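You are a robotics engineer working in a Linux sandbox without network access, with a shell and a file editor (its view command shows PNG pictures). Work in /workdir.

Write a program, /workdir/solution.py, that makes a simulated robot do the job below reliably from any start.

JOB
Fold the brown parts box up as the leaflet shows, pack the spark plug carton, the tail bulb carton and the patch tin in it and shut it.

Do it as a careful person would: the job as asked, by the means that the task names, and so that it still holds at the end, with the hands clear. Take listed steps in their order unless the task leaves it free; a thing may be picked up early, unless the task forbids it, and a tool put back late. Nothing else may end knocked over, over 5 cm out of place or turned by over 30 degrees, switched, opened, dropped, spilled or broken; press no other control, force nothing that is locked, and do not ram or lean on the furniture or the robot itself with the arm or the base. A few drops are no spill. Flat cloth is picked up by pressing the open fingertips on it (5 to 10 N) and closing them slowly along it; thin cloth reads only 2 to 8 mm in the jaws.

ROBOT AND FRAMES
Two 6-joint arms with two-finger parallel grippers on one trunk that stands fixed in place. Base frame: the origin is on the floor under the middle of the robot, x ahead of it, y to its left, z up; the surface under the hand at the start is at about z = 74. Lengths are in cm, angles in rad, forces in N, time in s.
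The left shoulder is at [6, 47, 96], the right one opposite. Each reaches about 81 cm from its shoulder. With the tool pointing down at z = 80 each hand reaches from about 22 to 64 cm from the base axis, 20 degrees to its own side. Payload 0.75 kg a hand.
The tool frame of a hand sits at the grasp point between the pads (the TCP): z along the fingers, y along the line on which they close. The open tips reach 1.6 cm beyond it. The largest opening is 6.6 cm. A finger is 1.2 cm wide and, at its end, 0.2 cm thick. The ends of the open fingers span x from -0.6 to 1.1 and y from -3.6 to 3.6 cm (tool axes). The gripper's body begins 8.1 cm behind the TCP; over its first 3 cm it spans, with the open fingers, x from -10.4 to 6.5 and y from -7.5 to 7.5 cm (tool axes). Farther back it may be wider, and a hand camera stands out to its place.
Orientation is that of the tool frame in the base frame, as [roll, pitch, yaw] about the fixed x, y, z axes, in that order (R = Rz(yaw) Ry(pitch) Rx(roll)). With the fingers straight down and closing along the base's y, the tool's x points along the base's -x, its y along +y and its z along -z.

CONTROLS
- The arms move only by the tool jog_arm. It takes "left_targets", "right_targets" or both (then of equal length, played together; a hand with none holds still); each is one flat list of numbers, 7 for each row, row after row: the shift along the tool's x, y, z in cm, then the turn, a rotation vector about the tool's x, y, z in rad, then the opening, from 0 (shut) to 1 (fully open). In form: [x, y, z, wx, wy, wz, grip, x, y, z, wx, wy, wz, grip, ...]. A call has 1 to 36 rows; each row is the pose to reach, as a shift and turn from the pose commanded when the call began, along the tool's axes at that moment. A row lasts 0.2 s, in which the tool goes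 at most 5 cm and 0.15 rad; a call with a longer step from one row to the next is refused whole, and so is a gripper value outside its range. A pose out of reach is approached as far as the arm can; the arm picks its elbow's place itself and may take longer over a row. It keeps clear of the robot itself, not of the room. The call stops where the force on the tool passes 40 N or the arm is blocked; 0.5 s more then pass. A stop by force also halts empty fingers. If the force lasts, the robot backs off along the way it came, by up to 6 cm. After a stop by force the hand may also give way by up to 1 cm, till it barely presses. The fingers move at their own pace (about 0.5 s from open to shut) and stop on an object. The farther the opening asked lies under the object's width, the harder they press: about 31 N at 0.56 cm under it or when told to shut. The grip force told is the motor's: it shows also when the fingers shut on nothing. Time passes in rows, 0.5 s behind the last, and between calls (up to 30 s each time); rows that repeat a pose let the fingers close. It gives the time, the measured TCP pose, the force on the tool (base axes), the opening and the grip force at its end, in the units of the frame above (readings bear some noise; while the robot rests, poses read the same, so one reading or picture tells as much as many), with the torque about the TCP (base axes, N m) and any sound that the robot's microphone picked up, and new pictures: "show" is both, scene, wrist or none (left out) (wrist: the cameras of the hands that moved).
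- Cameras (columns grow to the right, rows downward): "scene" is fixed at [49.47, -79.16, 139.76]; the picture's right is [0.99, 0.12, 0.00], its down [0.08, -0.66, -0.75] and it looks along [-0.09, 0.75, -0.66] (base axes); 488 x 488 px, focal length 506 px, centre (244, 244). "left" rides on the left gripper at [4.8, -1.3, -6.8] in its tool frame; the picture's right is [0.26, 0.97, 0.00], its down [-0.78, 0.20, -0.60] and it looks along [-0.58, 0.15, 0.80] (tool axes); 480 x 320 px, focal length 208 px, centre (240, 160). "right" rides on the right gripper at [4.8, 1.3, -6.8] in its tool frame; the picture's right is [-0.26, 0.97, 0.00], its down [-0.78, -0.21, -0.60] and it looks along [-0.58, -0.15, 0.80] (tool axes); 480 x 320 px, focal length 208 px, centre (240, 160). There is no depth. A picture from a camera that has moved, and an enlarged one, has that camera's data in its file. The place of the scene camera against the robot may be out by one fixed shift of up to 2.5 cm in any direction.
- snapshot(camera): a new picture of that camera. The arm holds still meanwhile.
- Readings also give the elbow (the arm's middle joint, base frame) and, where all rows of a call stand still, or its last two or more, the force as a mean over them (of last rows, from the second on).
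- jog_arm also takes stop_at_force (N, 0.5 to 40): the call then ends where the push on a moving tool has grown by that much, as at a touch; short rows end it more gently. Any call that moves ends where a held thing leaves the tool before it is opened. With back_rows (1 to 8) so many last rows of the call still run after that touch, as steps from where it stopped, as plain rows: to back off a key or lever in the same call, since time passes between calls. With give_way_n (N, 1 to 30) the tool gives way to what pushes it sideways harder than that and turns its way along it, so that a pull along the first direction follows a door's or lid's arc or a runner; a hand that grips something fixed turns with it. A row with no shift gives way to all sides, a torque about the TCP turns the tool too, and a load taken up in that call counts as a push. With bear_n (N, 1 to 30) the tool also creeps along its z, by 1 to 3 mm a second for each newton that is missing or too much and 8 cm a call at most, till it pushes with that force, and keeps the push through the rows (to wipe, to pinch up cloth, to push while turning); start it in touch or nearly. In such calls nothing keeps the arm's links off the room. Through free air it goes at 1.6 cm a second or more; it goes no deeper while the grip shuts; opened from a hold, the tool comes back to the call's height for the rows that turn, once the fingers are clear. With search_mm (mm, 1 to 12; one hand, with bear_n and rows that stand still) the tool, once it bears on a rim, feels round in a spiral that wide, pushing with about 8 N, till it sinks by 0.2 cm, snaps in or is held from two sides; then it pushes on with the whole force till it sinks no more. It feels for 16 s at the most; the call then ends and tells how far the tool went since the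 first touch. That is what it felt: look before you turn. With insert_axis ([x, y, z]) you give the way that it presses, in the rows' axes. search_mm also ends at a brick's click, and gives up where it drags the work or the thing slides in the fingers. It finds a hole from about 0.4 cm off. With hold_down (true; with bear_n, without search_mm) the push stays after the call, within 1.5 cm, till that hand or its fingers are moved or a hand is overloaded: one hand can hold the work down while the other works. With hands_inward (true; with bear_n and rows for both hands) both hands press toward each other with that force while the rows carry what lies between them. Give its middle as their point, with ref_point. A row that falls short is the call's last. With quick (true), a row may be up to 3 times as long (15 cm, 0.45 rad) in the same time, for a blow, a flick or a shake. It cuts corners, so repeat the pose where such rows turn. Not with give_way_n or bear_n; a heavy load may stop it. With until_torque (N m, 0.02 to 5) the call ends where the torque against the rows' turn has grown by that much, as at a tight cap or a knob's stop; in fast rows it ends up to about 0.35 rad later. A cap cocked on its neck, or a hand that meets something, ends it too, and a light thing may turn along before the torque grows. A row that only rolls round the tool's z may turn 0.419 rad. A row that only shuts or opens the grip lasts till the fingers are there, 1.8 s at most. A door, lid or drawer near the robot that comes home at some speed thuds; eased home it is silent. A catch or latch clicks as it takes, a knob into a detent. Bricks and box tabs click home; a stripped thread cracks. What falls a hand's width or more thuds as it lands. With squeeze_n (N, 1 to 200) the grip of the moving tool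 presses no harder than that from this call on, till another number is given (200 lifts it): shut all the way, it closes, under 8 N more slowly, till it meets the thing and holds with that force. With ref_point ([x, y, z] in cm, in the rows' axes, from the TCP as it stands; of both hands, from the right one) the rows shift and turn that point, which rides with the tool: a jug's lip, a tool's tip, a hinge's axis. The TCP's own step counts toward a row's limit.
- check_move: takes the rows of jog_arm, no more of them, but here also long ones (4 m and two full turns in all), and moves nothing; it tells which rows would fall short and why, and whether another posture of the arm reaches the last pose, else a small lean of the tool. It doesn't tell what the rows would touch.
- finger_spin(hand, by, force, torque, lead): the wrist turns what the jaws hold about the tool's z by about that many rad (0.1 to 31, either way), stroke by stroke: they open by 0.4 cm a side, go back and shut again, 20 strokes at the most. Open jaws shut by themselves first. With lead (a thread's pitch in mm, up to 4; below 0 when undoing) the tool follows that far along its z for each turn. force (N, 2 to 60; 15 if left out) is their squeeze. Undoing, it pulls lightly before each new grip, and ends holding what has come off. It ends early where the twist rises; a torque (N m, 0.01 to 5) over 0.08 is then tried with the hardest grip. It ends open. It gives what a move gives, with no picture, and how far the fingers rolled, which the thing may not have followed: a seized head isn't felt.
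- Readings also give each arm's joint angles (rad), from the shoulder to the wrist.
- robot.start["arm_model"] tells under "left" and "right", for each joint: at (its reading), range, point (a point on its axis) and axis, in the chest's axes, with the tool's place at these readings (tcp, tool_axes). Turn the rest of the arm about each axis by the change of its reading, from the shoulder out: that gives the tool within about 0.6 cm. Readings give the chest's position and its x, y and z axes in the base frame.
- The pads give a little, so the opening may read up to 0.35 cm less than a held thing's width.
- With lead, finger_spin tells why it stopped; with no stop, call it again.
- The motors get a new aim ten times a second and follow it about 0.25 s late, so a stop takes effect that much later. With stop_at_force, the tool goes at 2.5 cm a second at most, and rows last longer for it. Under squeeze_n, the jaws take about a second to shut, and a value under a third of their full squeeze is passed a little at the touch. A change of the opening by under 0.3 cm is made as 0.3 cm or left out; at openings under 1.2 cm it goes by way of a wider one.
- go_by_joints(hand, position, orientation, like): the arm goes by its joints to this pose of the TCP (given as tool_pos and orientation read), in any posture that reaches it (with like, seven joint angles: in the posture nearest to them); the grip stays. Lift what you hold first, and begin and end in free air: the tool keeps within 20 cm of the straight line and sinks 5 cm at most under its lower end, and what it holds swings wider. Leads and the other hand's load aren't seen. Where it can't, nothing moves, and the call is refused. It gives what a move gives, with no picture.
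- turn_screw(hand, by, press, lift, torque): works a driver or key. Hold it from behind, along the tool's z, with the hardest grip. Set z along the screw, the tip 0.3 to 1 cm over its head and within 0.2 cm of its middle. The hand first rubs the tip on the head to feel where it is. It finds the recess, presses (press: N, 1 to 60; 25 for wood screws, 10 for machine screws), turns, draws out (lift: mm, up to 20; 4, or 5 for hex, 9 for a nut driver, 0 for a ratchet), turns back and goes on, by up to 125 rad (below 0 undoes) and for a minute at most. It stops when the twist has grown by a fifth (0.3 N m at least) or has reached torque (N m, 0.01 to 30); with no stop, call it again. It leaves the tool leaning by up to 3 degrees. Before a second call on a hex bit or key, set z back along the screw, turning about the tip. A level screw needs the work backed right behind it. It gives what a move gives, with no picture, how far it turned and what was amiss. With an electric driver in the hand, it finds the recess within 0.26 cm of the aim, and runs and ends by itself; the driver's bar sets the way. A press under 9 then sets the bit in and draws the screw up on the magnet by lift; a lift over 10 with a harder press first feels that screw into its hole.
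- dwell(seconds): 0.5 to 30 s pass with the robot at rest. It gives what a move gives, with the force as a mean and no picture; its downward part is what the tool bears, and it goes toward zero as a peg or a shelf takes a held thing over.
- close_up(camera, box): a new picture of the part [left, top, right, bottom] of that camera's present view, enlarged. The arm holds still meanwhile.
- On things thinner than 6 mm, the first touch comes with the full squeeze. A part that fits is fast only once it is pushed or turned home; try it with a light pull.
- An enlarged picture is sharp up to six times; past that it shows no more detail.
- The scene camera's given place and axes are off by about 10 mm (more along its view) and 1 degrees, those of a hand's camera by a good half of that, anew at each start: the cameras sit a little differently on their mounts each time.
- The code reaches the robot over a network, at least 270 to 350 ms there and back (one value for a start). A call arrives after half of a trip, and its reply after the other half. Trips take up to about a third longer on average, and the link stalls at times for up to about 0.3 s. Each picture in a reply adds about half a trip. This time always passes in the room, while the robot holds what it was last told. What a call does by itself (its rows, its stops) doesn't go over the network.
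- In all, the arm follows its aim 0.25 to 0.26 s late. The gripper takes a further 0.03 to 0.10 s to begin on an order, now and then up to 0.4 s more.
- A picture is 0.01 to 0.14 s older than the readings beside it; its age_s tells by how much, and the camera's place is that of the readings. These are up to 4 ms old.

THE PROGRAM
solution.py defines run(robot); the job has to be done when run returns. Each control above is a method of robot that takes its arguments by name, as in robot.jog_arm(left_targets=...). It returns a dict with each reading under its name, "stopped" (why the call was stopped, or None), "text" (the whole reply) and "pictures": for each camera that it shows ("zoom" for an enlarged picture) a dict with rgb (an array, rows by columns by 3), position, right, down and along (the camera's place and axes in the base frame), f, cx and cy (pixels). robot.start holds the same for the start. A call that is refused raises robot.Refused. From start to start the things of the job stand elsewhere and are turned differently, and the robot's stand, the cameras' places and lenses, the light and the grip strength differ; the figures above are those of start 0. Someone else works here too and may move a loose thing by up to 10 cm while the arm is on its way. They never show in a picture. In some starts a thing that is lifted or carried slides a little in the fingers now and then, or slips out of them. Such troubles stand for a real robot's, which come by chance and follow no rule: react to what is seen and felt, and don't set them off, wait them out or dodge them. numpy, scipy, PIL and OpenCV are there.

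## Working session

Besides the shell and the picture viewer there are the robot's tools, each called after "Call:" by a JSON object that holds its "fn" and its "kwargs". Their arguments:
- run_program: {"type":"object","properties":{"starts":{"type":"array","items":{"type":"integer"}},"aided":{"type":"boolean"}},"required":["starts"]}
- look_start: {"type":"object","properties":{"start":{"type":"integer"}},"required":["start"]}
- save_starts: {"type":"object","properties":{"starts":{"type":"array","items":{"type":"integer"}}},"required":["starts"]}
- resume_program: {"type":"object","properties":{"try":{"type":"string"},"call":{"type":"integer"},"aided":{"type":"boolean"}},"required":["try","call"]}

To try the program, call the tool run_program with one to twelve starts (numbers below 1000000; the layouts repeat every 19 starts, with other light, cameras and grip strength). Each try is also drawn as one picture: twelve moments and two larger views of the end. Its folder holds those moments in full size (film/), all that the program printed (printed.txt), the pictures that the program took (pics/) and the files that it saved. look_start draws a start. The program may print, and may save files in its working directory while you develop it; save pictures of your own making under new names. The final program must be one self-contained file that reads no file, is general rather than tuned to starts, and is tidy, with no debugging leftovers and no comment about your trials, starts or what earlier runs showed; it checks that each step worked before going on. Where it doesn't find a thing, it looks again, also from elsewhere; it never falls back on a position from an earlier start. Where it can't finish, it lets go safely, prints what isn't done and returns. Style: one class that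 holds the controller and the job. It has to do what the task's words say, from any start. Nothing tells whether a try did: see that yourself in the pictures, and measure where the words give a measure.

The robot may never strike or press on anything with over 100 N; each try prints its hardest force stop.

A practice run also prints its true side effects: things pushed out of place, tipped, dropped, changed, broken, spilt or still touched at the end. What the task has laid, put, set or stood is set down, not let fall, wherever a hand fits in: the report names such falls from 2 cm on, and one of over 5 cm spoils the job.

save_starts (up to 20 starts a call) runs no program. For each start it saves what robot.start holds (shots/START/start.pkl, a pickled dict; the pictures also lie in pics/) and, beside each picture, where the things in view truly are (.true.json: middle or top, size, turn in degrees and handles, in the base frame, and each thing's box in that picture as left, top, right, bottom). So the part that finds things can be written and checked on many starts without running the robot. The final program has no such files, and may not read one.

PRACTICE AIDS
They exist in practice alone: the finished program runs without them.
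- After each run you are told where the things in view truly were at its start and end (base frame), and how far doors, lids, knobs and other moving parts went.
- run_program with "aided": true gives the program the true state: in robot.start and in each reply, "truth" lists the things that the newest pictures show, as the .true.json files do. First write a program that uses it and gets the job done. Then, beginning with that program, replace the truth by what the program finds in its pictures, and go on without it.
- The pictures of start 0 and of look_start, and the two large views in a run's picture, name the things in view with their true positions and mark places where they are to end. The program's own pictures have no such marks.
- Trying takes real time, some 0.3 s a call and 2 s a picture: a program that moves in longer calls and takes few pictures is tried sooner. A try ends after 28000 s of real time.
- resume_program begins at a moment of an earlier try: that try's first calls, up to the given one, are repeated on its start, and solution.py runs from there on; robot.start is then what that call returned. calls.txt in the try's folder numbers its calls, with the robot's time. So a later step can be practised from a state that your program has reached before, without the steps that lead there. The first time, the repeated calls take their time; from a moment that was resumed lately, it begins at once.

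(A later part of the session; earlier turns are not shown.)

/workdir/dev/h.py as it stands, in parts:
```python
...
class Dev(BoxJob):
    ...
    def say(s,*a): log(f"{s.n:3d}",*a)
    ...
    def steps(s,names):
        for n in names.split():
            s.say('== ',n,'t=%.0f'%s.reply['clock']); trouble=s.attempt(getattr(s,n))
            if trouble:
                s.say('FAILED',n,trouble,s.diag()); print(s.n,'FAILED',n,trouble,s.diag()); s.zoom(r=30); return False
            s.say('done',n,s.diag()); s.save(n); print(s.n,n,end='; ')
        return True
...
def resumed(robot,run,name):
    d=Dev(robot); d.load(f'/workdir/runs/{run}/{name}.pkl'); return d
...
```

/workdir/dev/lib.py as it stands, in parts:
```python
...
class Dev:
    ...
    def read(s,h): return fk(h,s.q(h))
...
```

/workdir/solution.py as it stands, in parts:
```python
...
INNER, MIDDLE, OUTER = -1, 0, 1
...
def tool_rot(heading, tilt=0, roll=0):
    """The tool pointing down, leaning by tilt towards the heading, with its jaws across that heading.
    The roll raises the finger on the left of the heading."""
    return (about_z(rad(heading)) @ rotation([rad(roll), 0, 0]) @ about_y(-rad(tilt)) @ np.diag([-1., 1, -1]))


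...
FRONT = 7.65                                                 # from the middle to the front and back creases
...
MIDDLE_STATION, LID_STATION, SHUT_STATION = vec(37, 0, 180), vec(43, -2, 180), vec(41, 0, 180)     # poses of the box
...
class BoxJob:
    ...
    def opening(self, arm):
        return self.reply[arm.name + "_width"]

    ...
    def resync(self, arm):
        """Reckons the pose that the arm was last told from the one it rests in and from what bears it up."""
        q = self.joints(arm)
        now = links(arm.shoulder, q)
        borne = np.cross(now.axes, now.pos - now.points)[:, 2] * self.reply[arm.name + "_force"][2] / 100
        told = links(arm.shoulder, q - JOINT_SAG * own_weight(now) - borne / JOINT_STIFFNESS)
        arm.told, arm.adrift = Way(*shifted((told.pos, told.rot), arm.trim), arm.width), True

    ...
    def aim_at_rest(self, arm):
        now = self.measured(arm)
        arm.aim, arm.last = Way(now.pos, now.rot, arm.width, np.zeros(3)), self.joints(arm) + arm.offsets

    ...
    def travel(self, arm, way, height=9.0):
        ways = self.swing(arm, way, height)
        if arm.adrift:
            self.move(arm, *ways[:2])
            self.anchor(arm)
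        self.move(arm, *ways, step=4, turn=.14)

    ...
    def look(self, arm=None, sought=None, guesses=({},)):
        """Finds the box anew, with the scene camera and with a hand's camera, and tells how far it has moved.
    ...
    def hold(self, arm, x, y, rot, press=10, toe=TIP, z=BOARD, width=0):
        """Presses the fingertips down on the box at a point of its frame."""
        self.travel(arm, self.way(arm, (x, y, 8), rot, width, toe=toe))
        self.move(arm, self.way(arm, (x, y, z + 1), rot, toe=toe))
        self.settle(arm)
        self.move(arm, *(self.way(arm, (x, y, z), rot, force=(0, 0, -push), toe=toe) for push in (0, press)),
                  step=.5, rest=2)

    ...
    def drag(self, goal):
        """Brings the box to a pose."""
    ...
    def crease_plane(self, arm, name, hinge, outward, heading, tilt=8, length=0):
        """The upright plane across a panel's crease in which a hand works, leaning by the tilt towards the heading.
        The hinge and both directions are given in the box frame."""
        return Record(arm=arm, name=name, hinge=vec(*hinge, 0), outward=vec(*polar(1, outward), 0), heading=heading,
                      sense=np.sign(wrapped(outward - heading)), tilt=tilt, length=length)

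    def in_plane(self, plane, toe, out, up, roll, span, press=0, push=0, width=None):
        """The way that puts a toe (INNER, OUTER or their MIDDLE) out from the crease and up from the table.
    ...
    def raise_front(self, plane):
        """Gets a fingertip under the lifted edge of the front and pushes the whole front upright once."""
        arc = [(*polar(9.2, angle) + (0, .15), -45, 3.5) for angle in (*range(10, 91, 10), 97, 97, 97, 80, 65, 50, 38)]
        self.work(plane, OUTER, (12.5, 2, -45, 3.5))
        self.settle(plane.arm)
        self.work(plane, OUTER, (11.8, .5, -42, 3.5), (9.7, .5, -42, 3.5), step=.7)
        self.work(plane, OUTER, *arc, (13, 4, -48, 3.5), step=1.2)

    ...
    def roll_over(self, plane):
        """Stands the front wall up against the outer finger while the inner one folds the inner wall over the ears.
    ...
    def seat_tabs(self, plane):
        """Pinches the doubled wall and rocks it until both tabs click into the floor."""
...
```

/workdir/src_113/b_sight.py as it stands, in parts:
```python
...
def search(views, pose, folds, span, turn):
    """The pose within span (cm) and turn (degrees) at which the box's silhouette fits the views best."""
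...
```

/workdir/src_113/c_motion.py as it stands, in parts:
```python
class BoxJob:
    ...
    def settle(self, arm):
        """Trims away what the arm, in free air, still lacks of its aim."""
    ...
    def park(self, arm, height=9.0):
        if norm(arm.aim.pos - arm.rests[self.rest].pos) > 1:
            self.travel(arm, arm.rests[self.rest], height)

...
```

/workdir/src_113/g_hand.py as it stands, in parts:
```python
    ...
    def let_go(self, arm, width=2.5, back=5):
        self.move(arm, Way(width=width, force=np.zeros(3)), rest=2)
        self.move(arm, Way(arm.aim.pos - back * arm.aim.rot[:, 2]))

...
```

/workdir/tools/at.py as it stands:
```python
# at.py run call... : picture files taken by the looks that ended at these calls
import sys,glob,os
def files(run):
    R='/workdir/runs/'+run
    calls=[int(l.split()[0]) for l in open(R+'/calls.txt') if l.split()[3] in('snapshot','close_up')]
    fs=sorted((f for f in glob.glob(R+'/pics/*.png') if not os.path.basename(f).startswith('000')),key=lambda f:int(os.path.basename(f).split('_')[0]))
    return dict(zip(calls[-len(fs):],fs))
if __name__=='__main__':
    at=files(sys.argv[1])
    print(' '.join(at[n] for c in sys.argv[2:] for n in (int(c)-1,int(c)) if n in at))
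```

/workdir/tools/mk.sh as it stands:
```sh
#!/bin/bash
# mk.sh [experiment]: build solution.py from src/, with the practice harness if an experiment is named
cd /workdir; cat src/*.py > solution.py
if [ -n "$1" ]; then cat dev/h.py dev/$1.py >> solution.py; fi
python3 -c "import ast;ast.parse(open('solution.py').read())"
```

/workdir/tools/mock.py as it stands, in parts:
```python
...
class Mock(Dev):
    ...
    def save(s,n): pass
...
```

View /tmp/m113.png

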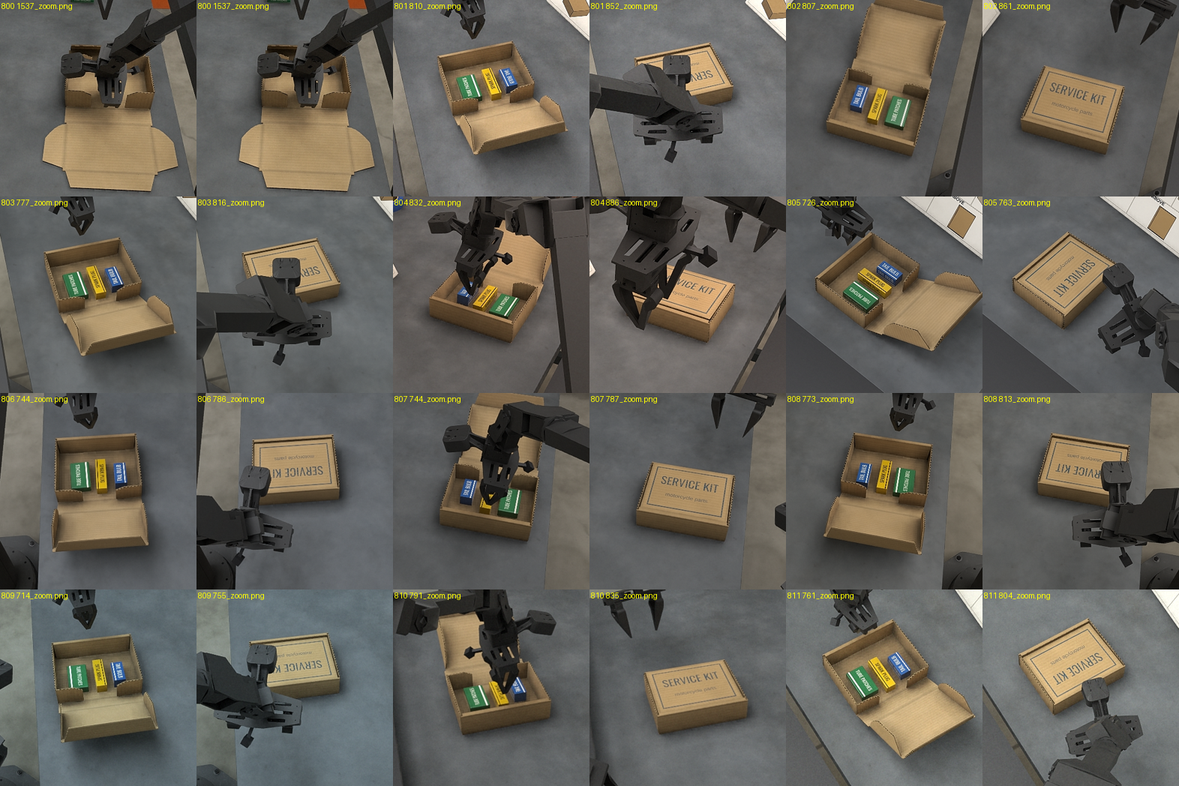

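View /tmp/m.png

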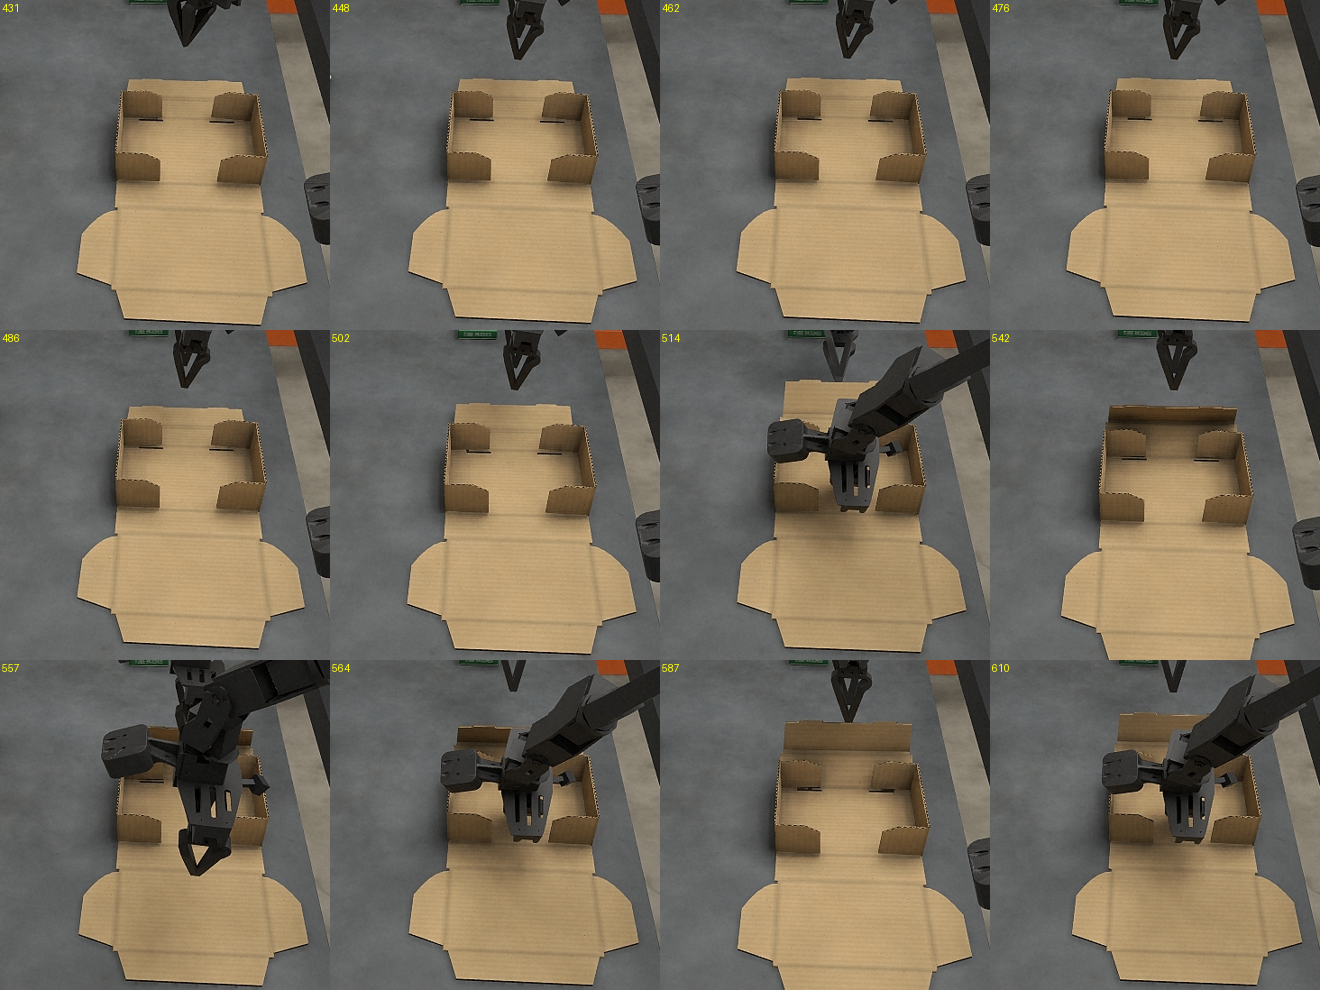

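```bash
cd /workdir; cat > dev/x8.py <<'E'
def run(robot):
    d=Dev(robot); d.steps('calibrate clear_table fold_sides fold_ears')
E
tools/mk.sh x8; python3 tools/at.py 113_start800 $(seq 385 500) | tr ' ' '\n' | grep zoom | sed 's/.*pics.//' | uniq | tr '\n' ' '; python3 - <<'E'
import sys; sys.path.insert(0,'/workdir/tools')
from at import files
at=files('113_start800'); print({c:f.split('/')[-1][:-9] for c,f in at.items() if 'zoom' in f and 380<c<560})
E
```

```text
448_zoom.png 462_zoom.png 476_zoom.png 486_zoom.png 502_zoom.png 514_zoom.png 542_zoom.png 557_zoom.png {382: '434', 395: '448', 409: '462', 422: '476', 432: '486', 447: '502', 459: '514', 486: '542', 500: '557', 507: '564', 530: '587', 545: '603', 552: '610'}
```

Call:
{"fn": "run_program", "kwargs": {"starts": [800], "aided": true}}

```text
start 800: the program ran to its end; ended at 1076 s after 430 calls; force stops 0; side effects: none; picture: runs/114_start800/film.png
truly, at the start (base frame, cm): brown parts box middle [46.4, 1.6, 74.1], turned 13.0 degrees; spark plug carton middle [28.2, 33.7, 75.2], turned 90.0 degrees; brown parts box inside top [46.3, 1.7, 74.3], turned 13.0 degrees; tail bulb carton middle [45.5, 43.5, 75.3], turned -152.0 degrees; patch tin middle [27.2, -21.5, 75.0], turned 177.0 degrees; brown parts box left front ear middle [36.8, -11.2, 74.1], turned to -0.0 degrees (shut 90.0, open 0.0); brown parts box left side middle [34.5, -1.2, 74.1], turned to 0.0 degrees (shut 90.0, open 0.0); brown parts box lid flap middle [39.8, 30.0, 74.1], turned to 0.0 degrees (shut 90.0, open 0.0); brown parts box front wall middle [48.7, -8.4, 74.1], turned to -0.0 degrees (shut 90.0, open 0.0); brown parts box lid middle [41.9, 21.0, 74.1], turned to 0.0 degrees (shut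 90.0, open 0.0); brown parts box wall top middle [49.4, -11.2, 74.1], turned to -0.0 degrees (shut 90.0, open 0.0); brown parts box right lid wing middle [52.7, 23.8, 74.1], turned to 0.0 degrees (shut 90.0, open 0.0); brown parts box inner wall middle [50.0, -14.0, 74.1], turned to -0.0 degrees (shut 90.0, open 0.0); brown parts box left back ear middle [32.2, 8.7, 74.1], turned to 0.0 degrees (shut 90.0, open 0.0); brown parts box left lid wing middle [30.9, 18.7, 74.1], turned to 0.0 degrees (shut 90.0, open 0.0); brown parts box back wall middle [44.1, 11.5, 74.1], turned to -0.0 degrees (shut 90.0, open 0.0)
truly, at the end (base frame, cm): brown parts box middle [37.2, -0.8, 74.2], turned 1.0 degrees; spark plug carton middle [55.0, 46.8, 75.2], turned -180.0 degrees; brown parts box inside top [37.2, -0.7, 74.3], turned 1.0 degrees; tail bulb carton middle [45.5, 43.5, 75.3], turned -152.0 degrees; patch tin middle [44.0, -47.2, 75.0], turned -179.0 degrees; brown parts box wall top middle [37.4, -13.9, 74.2], turned to 0.1 degrees (shut 90.0, open 0.0); brown parts box inner wall middle [37.4, -16.8, 74.2], turned to 0.1 degrees (shut 90.0, open 0.0); brown parts box front wall middle [37.4, -11.1, 74.2], turned to -0.4 degrees (shut 90.0, open 0.0); brown parts box right front ear middle [44.2, -8.2, 76.9], turned to 87.6 degrees (shut 90.0, open 0.0); brown parts box left front ear middle [30.5, -8.3, 76.8], turned to 88.2 degrees (shut 90.0, open 0.0); brown parts box right side middle [47.0, -0.7, 76.7], turned to 87.4 degrees (shut 90.0, open 0.0); brown parts box left side middle [27.5, -0.9, 76.7], turned to 88.5 degrees (shut 90.0, open 0.0); brown parts box right back ear middle [44.1, 6.7, 76.8], turned to 87.9 degrees (shut 90.0, open 0.0); brown parts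 box left back ear middle [30.3, 6.5, 76.8], turned to 88.1 degrees (shut 90.0, open 0.0); brown parts box back wall middle [37.1, 9.4, 74.2], turned to 0.0 degrees (shut 90.0, open 0.0); brown parts box lid flap middle [36.9, 28.3, 74.2], turned to 0.1 degrees (shut 90.0, open 0.0)
truly, parts that move: brown parts box left front ear turns from 90 (shut) to 0 (open) degrees: -0 at the start, -39.6 to 151.3 on the way, 88.2 at the end; brown parts box left side turns from 90 (shut) to 0 (open) degrees: 0 at the start, 0 to 149.6 on the way, 88.5 at the end; brown parts box lid flap turns from 90 (shut) to 0 (open) degrees: 0 at the start, 0 to 0.1 on the way, 0.1 at the end; brown parts box front wall turns from 90 (shut) to 0 (open) degrees: -0 at the start, -2 to 0.3 on the way, -0.4 at the end; brown parts box lid turns from 90 (shut) to 0 (open) degrees: 0 at the start, -0.1 to 2 on the way, 0.1 at the end; brown parts box wall top turns from 90 (shut) to 0 (open) degrees: -0 at the start, -0 to 0.8 on the way, 0.1 at the end; brown parts box right lid wing turns from 90 (shut) to 0 (open) degrees: 0 at the start, 0 to 0 on the way, 0 at the end; brown parts box inner wall turns from 90 (shut) to 0 (open) degrees: -0 at the start, -0 to 1.5 on the way, 0.1 at the end
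40 calibrate; 83 clear_table; 351 fold_sides; 430 fold_ears;
```

```bash
cd /workdir; cp sol_113.py solution.py; ls runs | tail -1; ls runs/114_start800; sed -n 455,500p runs/113_start800/calls.txt | awk '{printf "%s %s; ",$1,$4}'
```

```text
114_start800
calibrate.pkl
calls.txt
clear_table.pkl
film
film.png
fold_ears.pkl
fold_sides.pkl
log.txt
pics
printed.txt
solution.py
455 jog_arm; 456 jog_arm; 457 jog_arm; 458 jog_arm; 459 close_up; 460 snapshot; 461 jog_arm; 462 jog_arm; 463 jog_arm; 464 jog_arm; 465 jog_arm; 466 jog_arm; 467 jog_arm; 468 jog_arm; 469 jog_arm; 470 jog_arm; 471 jog_arm; 472 jog_arm; 473 jog_arm; 474 jog_arm; 475 jog_arm; 476 jog_arm; 477 jog_arm; 478 jog_arm; 479 jog_arm; 480 jog_arm; 481 jog_arm; 482 jog_arm; 483 jog_arm; 484 jog_arm; 485 jog_arm; 486 close_up; 487 snapshot; 488 jog_arm; 489 jog_arm; 490 jog_arm; 491 jog_arm; 492 jog_arm; 493 jog_arm; 494 jog_arm; 495 jog_arm; 496 jog_arm; 497 jog_arm; 498 jog_arm; 499 jog_arm; 500 close_up; 
```

```bash
cd /workdir; cmp solution.py sol_113.py && diff -r src src_113 && echo "solution.py = validated build 113"; cat > dev/x9.py <<'E'
def setup(robot,n):
    d=resumed(robot,'114_start800','fold_ears'); d.reply=robot.start; d.n=n
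    for a in d.arms: a.width=d.opening(a); d.resync(a); d.aim_at_rest(a)
    return d
def run(robot):
    d=setup(robot,448); arm,holder=d.arms
    d.look(arm,'inner')
    plane=d.crease_plane(arm,"front",(-.4,-FRONT),-90,180,2)
    d.drag(MIDDLE_STATION)
    d.travel(arm,d.in_plane(plane,OUTER,13,8,-25,5),8)
    d.hold(holder,0,1,tool_rot(d.pose[2]+180,5,30),12)
    d.raise_front(plane); d.look(arm,'front'); d.save('raised')
    toes=d.toes
    def stepwise(plane,*rows,**k):
        for r in rows: toes(plane,r,**k)
    d.toes=stepwise
    d.roll_over(plane); d.seat_tabs(plane); d.say('clicks',d.clicks)
E
tools/mk.sh x9
```

```text
solution.py = validated build 113
```

Call:
{"fn": "resume_program", "kwargs": {"try": "113_start800", "call": 448, "aided": true}}

```text
start 800: the program ran to its end; ended at 1214 s after 60 calls; force stops 0; side effects: none; picture: runs/115_start800/film.png
truly, at the start (base frame, cm): brown parts box middle [46.4, 1.6, 74.1], turned 13.0 degrees; spark plug carton middle [28.2, 33.7, 75.2], turned 90.0 degrees; brown parts box inside top [46.3, 1.7, 74.3], turned 13.0 degrees; tail bulb carton middle [45.5, 43.5, 75.3], turned -152.0 degrees; patch tin middle [27.2, -21.5, 75.0], turned 177.0 degrees; brown parts box left front ear middle [36.8, -11.2, 74.1], turned to -0.0 degrees (shut 90.0, open 0.0); brown parts box left side middle [34.5, -1.2, 74.1], turned to 0.0 degrees (shut 90.0, open 0.0); brown parts box lid flap middle [39.8, 30.0, 74.1], turned to 0.0 degrees (shut 90.0, open 0.0); brown parts box front wall middle [48.7, -8.4, 74.1], turned to -0.0 degrees (shut 90.0, open 0.0); brown parts box lid middle [41.9, 21.0, 74.1], turned to 0.0 degrees (shut 90.0, open 0.0); brown parts box wall top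 middle [49.4, -11.2, 74.1], turned to -0.0 degrees (shut 90.0, open 0.0); brown parts box right lid wing middle [52.7, 23.8, 74.1], turned to 0.0 degrees (shut 90.0, open 0.0); brown parts box inner wall middle [50.0, -14.0, 74.1], turned to -0.0 degrees (shut 90.0, open 0.0); brown parts box left back ear middle [32.2, 8.7, 74.1], turned to 0.0 degrees (shut 90.0, open 0.0); brown parts box left lid wing middle [30.9, 18.7, 74.1], turned to 0.0 degrees (shut 90.0, open 0.0); brown parts box back wall middle [44.1, 11.5, 74.1], turned to -0.0 degrees (shut 90.0, open 0.0)
truly, at the end (base frame, cm): brown parts box middle [38.1, 1.7, 74.2], turned 1.0 degrees; spark plug carton middle [55.3, 46.6, 75.2], turned 180.0 degrees; brown parts box inside top [38.1, 1.9, 74.3], turned 1.0 degrees; tail bulb carton middle [45.5, 43.5, 75.3], turned -152.0 degrees; patch tin middle [44.1, -47.2, 75.0], turned -180.0 degrees; brown parts box inner wall middle [38.2, -7.4, 80.3], turned to 78.0 degrees (shut 90.0, open 0.0); brown parts box wall top middle [38.2, -9.3, 78.5], turned to 11.7 degrees (shut 90.0, open 0.0); brown parts box front wall middle [38.2, -7.5, 76.2], turned to 51.6 degrees (shut 90.0, open 0.0); brown parts box right front ear middle [45.0, -5.6, 76.8], turned to 87.9 degrees (shut 90.0, open 0.0); brown parts box left front ear middle [31.3, -5.8, 76.9], turned to 88.2 degrees (shut 90.0, open 0.0); brown parts box right side middle [47.8, 1.8, 76.7], turned to 88.7 degrees (shut 90.0, open 0.0); brown parts box left side middle [28.3, 1.6, 76.7], turned to 86.2 degrees (shut 90.0, open 0.0); brown parts box right back ear middle [44.9, 9.2, 76.8], turned to 87.4 degrees (shut 90.0, open 0.0); brown parts box left back ear middle [31.1, 9.1, 76.9],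 turned to 87.8 degrees (shut 90.0, open 0.0); brown parts box back wall middle [38.0, 11.9, 74.2], turned to -0.0 degrees (shut 90.0, open 0.0); brown parts box lid flap middle [37.8, 30.9, 74.2], turned to 0.7 degrees (shut 90.0, open 0.0)
truly, parts that move: brown parts box left front ear turns from 90 (shut) to 0 (open) degrees: -0 at the start, -24.7 to 151.6 on the way, 88.2 at the end; brown parts box left side turns from 90 (shut) to 0 (open) degrees: 0 at the start, 0 to 145.2 on the way, 86.2 at the end; brown parts box lid flap turns from 90 (shut) to 0 (open) degrees: 0 at the start, 0 to 0.9 on the way, 0.7 at the end; brown parts box front wall turns from 90 (shut) to 0 (open) degrees: -0 at the start, -2.3 to 90.5 on the way, 51.6 at the end; brown parts box lid turns from 90 (shut) to 0 (open) degrees: 0 at the start, -0.5 to 1.6 on the way, 0 at the end; brown parts box wall top turns from 90 (shut) to 0 (open) degrees: -0 at the start, -0 to 39.7 on the way, 11.7 at the end; brown parts box right lid wing turns from 90 (shut) to 0 (open) degrees: 0 at the start, 0 to 0.1 on the way, 0 at the end; brown parts box inner wall turns from 90 (shut) to 0 (open) degrees: -0 at the start, -0 to 130.5 on the way, 78 at the end
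```

```bash
cd /workdir; cp sol_113.py solution.py; cat > tools/fl.sh <<'E'
#!/bin/bash
# fl.sh [run]: compact log of the front wall
r=${1:-$(ls /workdir/runs | tail -1)}
sed -E 's/ +/ /g; s/(nfe|nbe|ffe|fbe|ns|fs)=[-0-9\/?]+ ?//g; s/\[ /[/g; s/ \]/]/g; s/sh -?[0-9.]+ //; s/box\(.*//; s/front=/f/; s/top=/t/; s/inner=/i/; s/ [lr] \[[^]]*\]//' /workdir/runs/$r/log.txt | cut -c1-130
E
chmod +x tools/fl.sh; tools/fl.sh
```

```text
450 look ('inner',) moved 0.7 pose [37.6 0.4 179.2] err [-0.16 -0.07 -0.82] share 0.98 [169] i20/20 
452 anchor r before [-0.1 0.1 -0.1] [0.3 0.2 -0.5] trim [0.1 -0. 0.1] after [-0.1 0.1 -0.1] 
455 anchor l before [0.2 0.1 0.2] [0. -0.2 -0.1] trim [-0.3 0.2 -0.2] after [0.1 0.1 0.2] 
461 in [10.1 4.41] out [12.7 1.82] w 3.67 F [1 0 1] i20 
463 in [6.89 2.99] out [9.62 0.54] w 3.67 F [1 0 2] i20 
465 in [10.56 6.66] out [12.82 4.14] w 3.38 F [-1 0 1] f35 i21 
467 look ('front',) moved 0.1 pose [37.6 0.4 179.1] err [-0.2 -0.04 -0.94] share 0.98 [125] f35/35 i21/21 
467 saved raised
468 in [7.13 5.53] out [10.8 1.48] w 5.47 F [1 0 2] f35 i21 
470 in [5.9 6.84] out [9.56 2.77] w 5.47 F [1 -1 -2] f41 i21 
471 in [4.65 7.68] out [8.31 3.61] w 5.47 F [0 -2 -3] f51 t2 i21 
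472 in [3.29 8.31] out [6.96 4.26] w 5.47 F [1 -1 -3] f60 t2 i22 
473 in [1.77 8.9] out [5.42 4.82] w 5.47 F [1 -3 1] f69 t4 i24 
474 in [0.04 8.97] out [3.7 4.9] w 5.47 F [1 -3 2] f79 t4 i26 
475 in [-1.3 8.74] out [2.36 4.67] w 5.47 F [1 -2 3] f88 t4 i26 
476 in [-2.45 8.04] out [0.93 4.13] w 5.17 F [4 -5 3] f90 t11 i36 
477 in [-3.22 7.17] out [0.69 4.29] w 4.85 F [1 -3 3] f90 t22 i46 
478 in [-3.38 6.46] out [0.35 4.39] w 4.26 F [1 -3 5] f90 t28 i52 
479 in [-2.92 6.51] out [0.12 4.59] w 3.59 F [-3 2 3] f90 t26 i52 
480 in [-2.28 6.36] out [-0.09 4.78] w 2.7 F [-4 1 5] f90 t25 i52 
481 in [-1.68 4.84] out [0.58 3.33] w 2.72 F [-4 4 10] f85 t40 i91 
482 in [-2.04 3.4] out [0.23 1.94] w 2.7 F [-2 5 6] f88 t38 i112 
483 in [-3.61 3.16] out [0.3 2.16] w 4.03 F [3 -1 4] f85 t32 i102 
487 in [-4.33 2.78] out [0.19 2.37] w 4.54 F [2 -2 -1] f73 t22 i94 
488 in [-3.97 2.29] out [0.32 2.16] w 4.29 F [4 -4 9] f74 t10 i108 
489 in [-4.01 2.21] out [0.25 2.13] w 4.26 F [4 -4 12] f75 t10 i110 
490 in [-3.66 2.21] out [0.58 2.12] w 4.24 F [-4 5 4] f75 t10 i110 
491 in [-3.24 2.12] out [0.98 2.05] w 4.22 F [-2 5 4] f75 t10 i111 
492 in [-3.08 2.28] out [1.12 1.84] w 4.22 F [0 0 6] f75 t10 i111 
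493 in [-3.08 1.75] out [1.08 2.] w 4.16 F [2 -1 18] f78 t10 i114 
494 in [-2.82 2.11] out [1.23 1.62] w 4.08 F [-3 3 2] f78 t10 i114 back=-2 
495 in [-2.51 1.3] out [1.5 1.67] w 4.03 F [1 -2 14] f81 t9 i116 
496 in [-2.36 1.49] out [1.37 1.01] w 3.76 F [-1 2 1] f81 t8 i119 back=-2 
497 in [-1.98 0.67] out [1.4 1.04] w 3.4 F [2 -2 7] f87 t6 i128 
498 in [-1.96 1.16] out [1.37 0.71] w 3.36 F [-3 3 0] f87 t5 i128 back=-2 
499 in [-2.07 0.94] out [1.24 1.34] w 3.34 F [3 -5 10] f87 t5 i129 back=2 
500 in [-1.93 1.13] out [1.36 0.6] w 3.33 F [-3 3 0] f87 t5 i129 back=-2 
501 in [-2.08 0.99] out [1.23 1.44] w 3.34 F [2 -5 11] f88 t5 i129 back=3 
502 in [-1.87 1.19] out [1.42 0.61] w 3.34 F [-2 3 0] f88 t5 i130 back=-2 
503 in [-2.1 0.95] out [1.23 1.45] w 3.36 F [3 -6 12] f89 t3 i130 back=2 
504 in [-2.11 0.9] out [1.23 0.91] w 3.34 F [-3 3 0] f88 t4 i130 back=-2 
505 in [-2.75 0.8] out [0.58 0.8] w 3.33 F [2 -2 0] f88 t4 i130 back=-2 
506 in [-4.2 1.71] out [0.95 1.7] w 5.15 F [-1 0 -2] f56 t12 i78 
507 in [-5.13 6.13] out [1.34 5.12] w 6.54 F [-3 3 -1] f52 t12 i78 
508 in [-3.04 12.03] out [3.42 11.] w 6.54 F [-3 3 -1] f52 t12 i78 
508 clicks 0
```

```bash
cd /workdir; python3 - <<'E'
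import glob,re
for r in sorted(glob.glob('runs/09[5-9]_*/log.txt')+glob.glob('runs/10*/log.txt')+glob.glob('runs/112*/log.txt')):
    L=open(r).read().split('\n'); seq=[]; toes=[]
    idx=[i for i,l in enumerate(L) if "look ('inner',)" in l]
    if not idx: continue
    for a,b in zip(idx,idx[1:]):
        g=lambda n,l:(int(m.group(2)) if (m:=re.search(r'\b'+n+r'=(-?\d+)/(-?\d+)',l)) else 0)
        t=[re.search(r'in \[ *(-?[\d.]+)',l).group(1) for l in L[a:b] if re.search(r' 40\. ',l) and ' in [' in l]
        e=re.search(r'err \[ *(\S+) +(\S+)',L[a]).group(2)
        seq.append(f"(e{e} {t[0] if t else '-'} t{g('top',L[b])} i{g('inner',L[b])})")
    print(r.split('/')[1].replace('_start',':'),' '.join(seq))
E
```

```text
100:501 (e0.02 - t10 i-1) (e0.08 - t10 i-1)
100:526 (e0.36 - t0 i0) (e0.38 -0.44 t0 i0) (e0.4 - t11 i3)
100:537 (e-0.31 - t8 i2)
100:54 (e0.05 - t0 i0) (e0.05 -0.89 t0 i0) (e0.04 -0.49 t0 i0) (e0.03 -0.57 t13 i-1)
100:542 (e0.07 - t0 i0) (e0.09 - t0 i0) (e0.11 -0.68 t14 i0)
100:553 (e-0.09 - t9 i2)
100:561 (e0.14 - t9 i-1) (e0.23 - t12 i-1)
100:571 (e0.74 - t0 i0) (e0.67 -0.66 t14 i-1)
100:575 (e-0.46 - t0 i0) (e-0.42 - t10 i-1) (e-0.35 - t11 i-1)
100:582 (e0.01 - t10 i-1) (e-0.06 - t13 i0)
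100:591 (e-0.05 - t10 i-1) (e0.02 - t11 i0)
100:593 (e-0.19 - t0 i5) (e-0.2 - t6 i9)
101:608 (e-0.32 - t0 i0) (e-0.33 - t0 i0) (e-0.26 -0.62 t13 i-1)
101:611 (e0.07 - t0 i0) (e-0.01 -0.5 t0 i0) (e-0.02 -0.54 t13 i-1)
101:612 (e-0.09 - t10 i-1) (e-0.07 - t10 i0)
101:614 (e-0.79 - t0 i10)
101:615 (e0.04 - t10 i-1) (e0.03 - t13 i-1)
101:616 (e-0.16 - t0 i0) (e-0.08 -0.4 t0 i0) (e-0.15 -0.48 t0 i0) (e-0.14 -0.46 t0 i0) (e-0.1 -0.55 t0 i0) (e-0.09 - t11 i3)
101:617 (e0.42 - t9 i-1) (e0.45 - t12 i0)
101:619 (e-0.35 - t0 i0) (e-0.42 -0.55 t0 i0) (e-0.39 -0.62 t0 i0) (e-0.33 -0.42 t0 i0) (e-0.43 -0.4 t5 i13)
101:621 (e0.29 - t0 i0) (e0.27 -0.34 t12 i3)
101:623 (e-0.21 - t10 i-1) (e-0.18 - t10 i0) (e-0.2 - t11 i0)
101:625 (e-0.23 - t0 i0) (e-0.3 -0.49 t0 i0) (e-0.29 -0.62 t13 i-1)
105:608 (e-0.4 - t11 i-1)
105:609 (e0.69 - t0 i0) (e0.72 - t0 i0) (e0.66 -0.82 t0 i0) (e0.73 -0.73 t9 i9)
105:615 (e0.09 - t9 i-1) (e0.04 - t12 i0)
105:623 (e-0.22 - t10 i-1) (e-0.22 - t13 i0)
105:625 (e-0.3 - t7 i6)
105:626 (e0.47 - t7 i7)
105:629 (e0.01 - t0 i0) (e0.02 - t0 i0) (e-0.03 -0.83 t0 i0) (e-0.02 -0.78 t0 i0) (e0. -0.93 t0 i0) (e-0.03 -0.84 t9 i7)
105:630 (e0.02 - t0 i0) (e0.1 -0.9 t13 i-1)
105:631 (e-0.19 - t10 i-1) (e-0.16 - t11 i-1)
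105:632 (e-0.38 - t0 i0) (e-0.35 -0.43 t0 i0) (e-0.4 -0.55 t14 i-1)
105:637 (e0.26 - t0 i0) (e0.24 -0.66 t0 i0) (e0.29 -0.63 t13 i-1)
105:639 (e0.01 - t9 i4)
109:716 (e0.23 - t10 i-1)
112:716 (e0.18 - t0 i0) (e0.22 - t7 i-1) (e0.25 - t9 i-1) (e0.25 - t12 i0)
112:735 (e0.18 - t10 i-1) (e0.24 - t11 i0)
112:754 (e0.19 - t0 i0) (e0.15 -0.69 t0 i0) (e0.22 -0.39 t0 i0) (e0.23 -0.61 t6 i12)
112:773 (e0.14 - t10 i-1) (e0.2 - t12 i-1)
```

```bash
cd /workdir; python3 - <<'E'
import glob,re,collections
rows=[]
for r in sorted(glob.glob('runs/09[5-9]_*/log.txt')+glob.glob('runs/10*/log.txt')+glob.glob('runs/112*/log.txt')):
    L=open(r).read().split('\n'); idx=[i for i,l in enumerate(L) if "look ('inner',)" in l]
    g=lambda n,l:(int(m.group(2)) if (m:=re.search(r'\b'+n+r'=(-?\d+)/(-?\d+)',l)) else 0)
    for a,b in zip(idx,idx[1:]):
        if g('top',L[a])+g('inner',L[a])>3: continue
        s=[l for l in L[a:b] if re.search(r'5\.9 +20\.',l)]; p=[l for l in L[a:b] if re.search(r'6\.6 +20\.',l)]
        if not s: continue
        w=float(re.search(r' w (\S+)',s[0]).group(1)); i=float(re.search(r'in \[ *(\S+)',s[0]).group(1)); i0=float(re.search(r'in \[ *(\S+)',p[-1]).group(1))
        e=float(re.search(r'err \[ *(\S+) +(\S+)',L[a]).group(2)); t,n=g('top',L[b]),g('inner',L[b])
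        rows.append(('miss' if t+n<4 else 'top' if n<2 else 'inner',w,i0,i,e,t,n))
for k in('top','inner','miss'):
    print(k,' '.join(f"{w:.2f}/{i0:.1f}/{i:.1f}"+(f"/i{n}" if k=='inner' else '') for kk,w,i0,i,e,t,n in sorted(rows) if kk==k))
E
tools/fl.sh 112_start735 | awk '/== +fold_front/{p=1} /== +fold_lid/{p=0} p' | cut -c1-90 | head -48
```

```text
top 5.91/-0.9/-0.7 5.93/-0.7/-0.3 5.96/-1.0/-0.7 5.96/-1.0/-0.6 5.97/-1.0/-0.7 5.97/-0.9/-0.8 5.97/-0.9/-0.8 5.97/-0.8/-0.6 5.98/-0.8/-0.5 5.98/-0.8/-0.6 6.00/-0.9/-0.4 6.04/-1.1/-0.8 6.04/-1.0/-0.8 6.04/-1.0/-0.8 6.04/-0.9/-0.7 6.05/-0.9/-0.8 6.08/-1.1/-0.6 6.09/-0.9/-0.6 6.10/-0.9/-0.7 6.12/-1.1/-0.8 6.14/-1.2/-1.0 6.14/-1.1/-0.9 6.15/-1.1/-1.0 6.16/-1.0/-0.9 6.16/-1.0/-1.0 6.19/-1.1/-0.9
inner 5.95/-0.8/-0.4/i13 5.96/-0.8/-0.6/i2 5.97/-1.0/-0.7/i5 6.01/-1.0/-0.7/i3 6.01/-1.0/-0.7/i9 6.02/-0.9/-0.7/i2 6.06/-1.0/-0.8/i3 6.07/-1.1/-0.9/i7 6.08/-1.0/-0.7/i7 6.08/-1.0/-0.6/i12 6.10/-0.9/-0.8/i6 6.10/-0.9/-0.8/i10 6.12/-1.1/-1.0/i3 6.16/-1.0/-0.6/i4
miss 5.93/-0.7/-0.7 5.95/-0.9/-0.8 5.96/-0.8/-0.6 5.97/-0.8/-0.6 5.97/-0.8/-0.5 5.97/-0.8/-0.6 5.98/-1.0/-0.9 5.98/-0.9/-0.8 5.98/-0.9/-0.7 5.98/-0.9/-0.5 5.98/-0.8/-0.6 5.99/-1.0/-0.8 6.01/-1.1/-0.9 6.01/-1.1/-0.8 6.01/-0.9/-0.8 6.01/-0.9/-0.8 6.01/-0.8/-0.6 6.01/-0.8/-0.5 6.02/-1.0/-0.8 6.03/-1.1/-0.9 6.03/-1.0/-0.5 6.03/-1.0/-0.4 6.03/-0.8/-0.6 6.03/-0.7/-0.7 6.04/-1.0/-0.8 6.04/-1.0/-0.6 6.04/-0.9/-0.8 6.04/-0.8/-0.6 6.05/-1.0/-0.9 6.05/-0.9/-0.9 6.06/-1.0/-0.8 6.06/-0.9/-0.6 6.06/-0.9/-0.8 6.06/-0.8/-0.6 6.07/-1.0/-0.8 6.08/-1.1/-0.8 6.08/-1.0/-0.9 6.09/-0.9/-0.5 6.12/-1.0/-0.9 6.12/-0.8/-0.5 6.18/-0.9/-0.7 6.22/-0.9/-0.7
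362 == fold_front t=908
364 look () moved 0.2 pose [37.2 1.1 179.6] err [0.07 0.14 -0.38] share 1.00 [208, 76, 99,
367 look ('inner',) moved 0.0 pose [37.2 1.2 179.6] err [0.05 0.18 -0.38] share 1.00 [195]
368 in [-0.96 1.25] out [5.62 0.97] w 6.59 F [0 1 1] 
371 in [-1.1 0.14] out [5.45 -0.13] w 6.55 F [-4 4 18] 
372 in [-0.91 0.19] out [5.27 -0.09] w 6.19 F [-4 3 23] 
373 in [-0.94 0.23] out [4.02 3.45] w 5.91 F [5 -6 24] t28 i15 
374 in [-1.07 7.97] out [5.32 7.97] w 6.4 F [0 0 -2] t10 
377 look ('inner',) moved 0.2 pose [37.1 1.3 179.7] err [0.03 0.24 -0.34] share 1.00 [196]
378 in [-1.33 2.08] out [5.06 1.81] w 6.4 F [-1 1 1] t10 
381 in [-0.7 0.21] out [5.67 -0.06] w 6.38 F [-6 5 18] t10 
382 in [-0.59 0.2] out [5.15 0.24] w 5.74 F [-1 2 19] t10 
383 in [-0.35 0.22] out [4.57 2.65] w 5.49 F [4 -6 23] t26 i10 
384 in [-0.48 8.15] out [6.11 8.13] w 6.59 F [0 1 -2] t11 
387 look ('inner',) moved 0.2 pose [37.1 1.4 179.5] err [0.06 0.25 -0.51] share 0.99 [195]
394 in [10.35 4.42] out [12.84 1.95] w 3.51 F [1 0 2] t11 
396 in [7.37 2.91] out [9.98 0.57] w 3.51 F [1 -2 1] t11 
398 in [10.53 6.73] out [12.88 4.12] w 3.51 F [0 1 1] f37 t13 
400 look ('front',) moved 0.1 pose [37. 1.3 179.5] err [0.05 0.23 0.47] share 1.00 [147] f
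401 in [7.17 5.35] out [10.86 1.27] w 5.51 F [1 0 1] f37 t13 
403 in [-2.36 8.13] out [1.03 4.2] w 5.19 F [3 -4 5] f90 t31 i11 
404 in [-1.77 4.65] out [0.49 3.13] w 2.72 F [-2 1 16] f86 t91 i28 
405 in [-3.46 3.48] out [0.46 2.45] w 4.05 F [2 -1 5] f88 t97 i27 
409 STOPPED stopped in row 8 (left hand): the held thing left the tool; the comman [[-0.3,
410 in [-3.01 1.71] out [-0.22 1.66] w 2.79 F [2 -3 5] f89 t97 i54 
411 in [-2.34 1.7] out [-0.19 1.67] w 2.15 F [-2 3 2] f89 t96 i63 
412 in [-1.97 1.65] out [0.1 1.61] w 2.07 F [-3 3 1] f89 t95 i65 
413 in [-1.55 1.86] out [0.06 1.7] w 1.61 F [-1 2 0] f89 t80 i87 
414 in [-1.49 1.58] out [0.2 1.69] w 1.69 F [5 -5 18] f90 t76 i92 
415 in [-0.96 1.65] out [-0.04 1.54] w 0.93 F [-1 1 4] f90 t70 i109 
416 NOTE heard: click, click
416 in [-0.76 1.35] out [0.12 1.44] w 0.89 F [3 -6 16] f90 t80 i101 
417 in [-0.74 1.43] out [0.1 1.43] w 0.84 F [-3 2 0] f90 t80 i101 
418 in [-3.12 12.24] out [3.39 11.2] w 6.59 F [-3 3 -2] f90 t80 i99 
420 look () moved 0.1 pose [37.1 1.3 178.9] err [-0.03 0.2 -0.08] share 1.00 [193, 193, 10
420 done fold_front 
420 saved fold_front
```

```bash
cd /workdir; cat > dev/x10.py <<'E'
def run(robot):
    d=resumed(robot,'115_start800','raised'); d.reply=robot.start; d.n=508; arm,holder=d.arms
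    for a in d.arms: a.width=d.opening(a); d.resync(a); d.aim_at_rest(a)
    plane=d.crease_plane(arm,"front",(-.4,-FRONT),-90,180,2)
    guesses=[{"front":f,"top":t,"inner":i} for f,t,i in ((90,80,100),(55,55,35),(52,40,65),(85,75,45))]
    d.look(arm,guesses=[{},*guesses]); d.drag(MIDDLE_STATION)
    d.travel(arm,d.in_plane(plane,OUTER,13,8,-25,5),12)
    d.hold(holder,0,1,tool_rot(d.pose[2]+180,5,30),12); d.look(arm,'front'); d.save('again')
    arc=[((6,8.9),(10.1,4)),((2.9,8.9),(7,4)),((-.1,8),(4,3.1)),((-2.6,7.6),(.7,3.6))]
    d.toes(plane,arc[0]); d.settle(arm); d.toes(plane,*arc[1:],step=1,squeeze_n=30); d.save('upright')
    for r in (((-1.8,6.9),(.3,4.5)),((-.7,6.5),(.3,5.1)),((-.7,5.9),(.3,4.7),10,1),((-.7,5.7),(.3,4.5),20,2),((-1,5.5),(.3,4.2),20,3),((-1.4,5.2),(.25,3.75),18,2),((-1.9,4.5),(.2,3.1),17,1.5),((-3.5,3.4),(.4,2.4),4)):
        d.toes(plane,r,step=.4,turn=.07,rest=2)
E
tools/mk.sh x10
```

```text
(no output)
```

Call:
{"fn": "resume_program", "kwargs": {"try": "115_start800", "call": 508, "aided": true}}

```text
start 800: the program ran to its end; ended at 1281 s after 38 calls; force stops 0; side effects: kit box is still touched; kit box inner is still touched; picture: runs/116_start800/film.png
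truly, at the start (base frame, cm): brown parts box middle [46.4, 1.6, 74.1], turned 13.0 degrees; spark plug carton middle [28.2, 33.7, 75.2], turned 90.0 degrees; brown parts box inside top [46.3, 1.7, 74.3], turned 13.0 degrees; tail bulb carton middle [45.5, 43.5, 75.3], turned -152.0 degrees; patch tin middle [27.2, -21.5, 75.0], turned 177.0 degrees; brown parts box left front ear middle [36.8, -11.2, 74.1], turned to -0.0 degrees (shut 90.0, open 0.0); brown parts box left side middle [34.5, -1.2, 74.1], turned to 0.0 degrees (shut 90.0, open 0.0); brown parts box lid flap middle [39.8, 30.0, 74.1], turned to 0.0 degrees (shut 90.0, open 0.0); brown parts box front wall middle [48.7, -8.4, 74.1], turned to -0.0 degrees (shut 90.0, open 0.0); brown parts box lid middle [41.9, 21.0, 74.1], turned to 0.0 degrees (shut 90.0, open 0.0); brown parts box wall top middle [49.4, -11.2, 74.1], turned to -0.0 degrees (shut 90.0, open 0.0); brown parts box right lid wing middle [52.7, 23.8, 74.1], turned to 0.0 degrees (shut 90.0, open 0.0); brown parts box inner wall middle [50.0, -14.0, 74.1], turned to -0.0 degrees (shut 90.0, open 0.0); brown parts box left back ear middle [32.2, 8.7, 74.1], turned to 0.0 degrees (shut 90.0, open 0.0); brown parts box left lid wing middle [30.9, 18.7, 74.1], turned to 0.0 degrees (shut 90.0, open 0.0); brown parts box back wall middle [44.1, 11.5, 74.1], turned to -0.0 degrees (shut 90.0, open 0.0)
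truly, at the end (base frame, cm): brown parts box middle [37.4, 0.1, 74.1], turned -1.0 degrees; spark plug carton middle [55.3, 46.6, 75.2], turned 180.0 degrees; brown parts box inside top [37.4, 0.2, 74.3], turned -1.0 degrees; tail bulb carton middle [45.5, 43.5, 75.3], turned -152.0 degrees; patch tin middle [44.1, -47.2, 75.0], turned -180.0 degrees; brown parts box inner wall middle [37.3, -5.9, 78.3], turned to 111.0 degrees (shut 90.0, open 0.0); brown parts box wall top middle [37.3, -8.0, 79.6], turned to 23.0 degrees (shut 90.0, open 0.0); brown parts box front wall middle [37.3, -7.9, 76.7], turned to 84.3 degrees (shut 90.0, open 0.0); brown parts box right front ear middle [44.1, -7.4, 76.7], turned to 89.2 degrees (shut 90.0, open 0.0); brown parts box left front ear middle [30.5, -7.2, 76.7], turned to 89.2 degrees (shut 90.0, open 0.0); brown parts box back wall middle [37.5, 10.3, 74.2], turned to 0.0 degrees (shut 90.0, open 0.0); brown parts box right back ear middle [44.3, 7.4, 76.7], turned to 87.3 degrees (shut 90.0, open 0.0); brown parts box left back ear middle [30.6, 7.6, 76.7], turned to 87.7 degrees (shut 90.0, open 0.0); brown parts box right side middle [47.1, -0.1, 76.7], turned to 89.2 degrees (shut 90.0, open 0.0); brown parts box left side middle [27.7, 0.2, 76.7], turned to 89.2 degrees (shut 90.0, open 0.0); brown parts box lid middle [37.6, 20.0, 74.2], turned to -0.0 degrees (shut 90.0, open 0.0)
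truly, parts that move: brown parts box left front ear turns from 90 (shut) to 0 (open) degrees: -0 at the start, -0 to 94.2 on the way, 89.2 at the end; brown parts box left side turns from 90 (shut) to 0 (open) degrees: 0 at the start, 0 to 92 on the way, 89.2 at the end; brown parts box lid flap turns from 90 (shut) to 0 (open) degrees: 0 at the start, 0 to 0.7 on the way, 0.7 at the end; brown parts box front wall turns from 90 (shut) to 0 (open) degrees: -0 at the start, -0 to 90.5 on the way, 84.3 at the end; brown parts box lid turns from 90 (shut) to 0 (open) degrees: 0 at the start, -0.5 to 0.1 on the way, -0 at the end; brown parts box wall top turns from 90 (shut) to 0 (open) degrees: -0 at the start, -0 to 39.7 on the way, 23 at the end; brown parts box right lid wing turns from 90 (shut) to 0 (open) degrees: 0 at the start, 0 to 0 on the way, 0 at the end; brown parts box inner wall turns from 90 (shut) to 0 (open) degrees: -0 at the start, -0 to 130.5 on the way, 111 at the end
```

```bash
cd /workdir; cp sol_113.py solution.py; tools/fl.sh
```

```text
510 look () moved 2.1 pose [37.9 -1.7 178.8] err [-0.21 -0. -0.15] share 0.97 [63, -19, 166, 167, -27] f50/52 t33/12 i58/78 
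512 anchor r before [0.3 -0.4 0.3] [-0.6 -0.5 0.] trim [0.1 -0.1 0.1] after [0.3 -0.4 0.3] 
518 anchor l before [0.1 0. 0.] [0.5 -0.4 -0.] trim [0. 0. 0.1] after [0.2 0. 0.1] 
526 look () moved 0.3 pose [37.3 0. 180.1] err [-0.2 0.03 -0.91] share 0.98 [125] f49/50 t32/12 i57/77 
534 look ('front',) moved 0.3 pose [37. 0. 180.2] err [-0.36 0.01 -0.79] share 0.97 [118] f48/50 t32/12 i58/77 
534 saved again
535 in [6.13 8.79] out [10.27 3.91] w 6.4 F [0 0 2] f50 t12 i77 
538 in [-2.34 7.5] out [0.99 3.48] w 5.22 F [2 -4 0] f69 t15 i78 
538 saved upright
539 in [-1.53 6.73] out [0.62 4.29] w 3.25 F [-1 -1 -4] f78 t15 i78 
540 in [-0.57 6.43] out [0.46 4.99] w 1.77 F [0 -1 1] f81 t15 i78 
541 in [-0.78 5.61] out [0.26 4.38] w 1.61 F [0 -1 13] f84 t24 i102 
542 in [-0.9 5.44] out [0.24 4.14] w 1.73 F [-4 5 20] f85 t27 i106 
543 in [-1.37 4.95] out [0.06 3.57] w 1.99 F [-6 6 12] f85 t23 i112 
544 in [-1.74 4.67] out [0.07 3.11] w 2.39 F [0 1 14] f84 t17 i115 
545 in [-2.17 4.01] out [0.03 2.55] w 2.64 F [-5 5 9] f86 t20 i119 
546 in [-3.57 3.2] out [0.32 2.22] w 4.01 F [2 -1 2] f84 t23 i111 
```

```bash
cd /workdir; cat > dev/x11.py <<'E'
def run(robot):
    d=resumed(robot,'116_start800','upright'); d.reply=robot.start; d.n=538; arm,holder=d.arms
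    plane=d.crease_plane(arm,"front",(-.4,-FRONT),-90,180,2)
    for r in (((-2.6,6),(.3,3.9)),((-2.6,4.6),(.3,3.1),3),((-2.6,3.6),(.3,2.5),4)):
        d.toes(plane,r,step=.5,turn=.07,rest=2)
    d.let_go(d.lid_arm,0,11); d.park(d.lid_arm)
    for r in (((-2.2,2.9),(.3,2.4),4),((-1.6,2.4),(.3,2.2),4),((-1.1,1.9),(.2,1.9),4),((-1.1,.9),(.2,.9),4)):
        d.toes(plane,r,step=.5,turn=.07,rest=2)
    d.seat_tabs(plane); d.say('clicks',d.clicks)
E
tools/mk.sh x11
```

```text
(no output)
```

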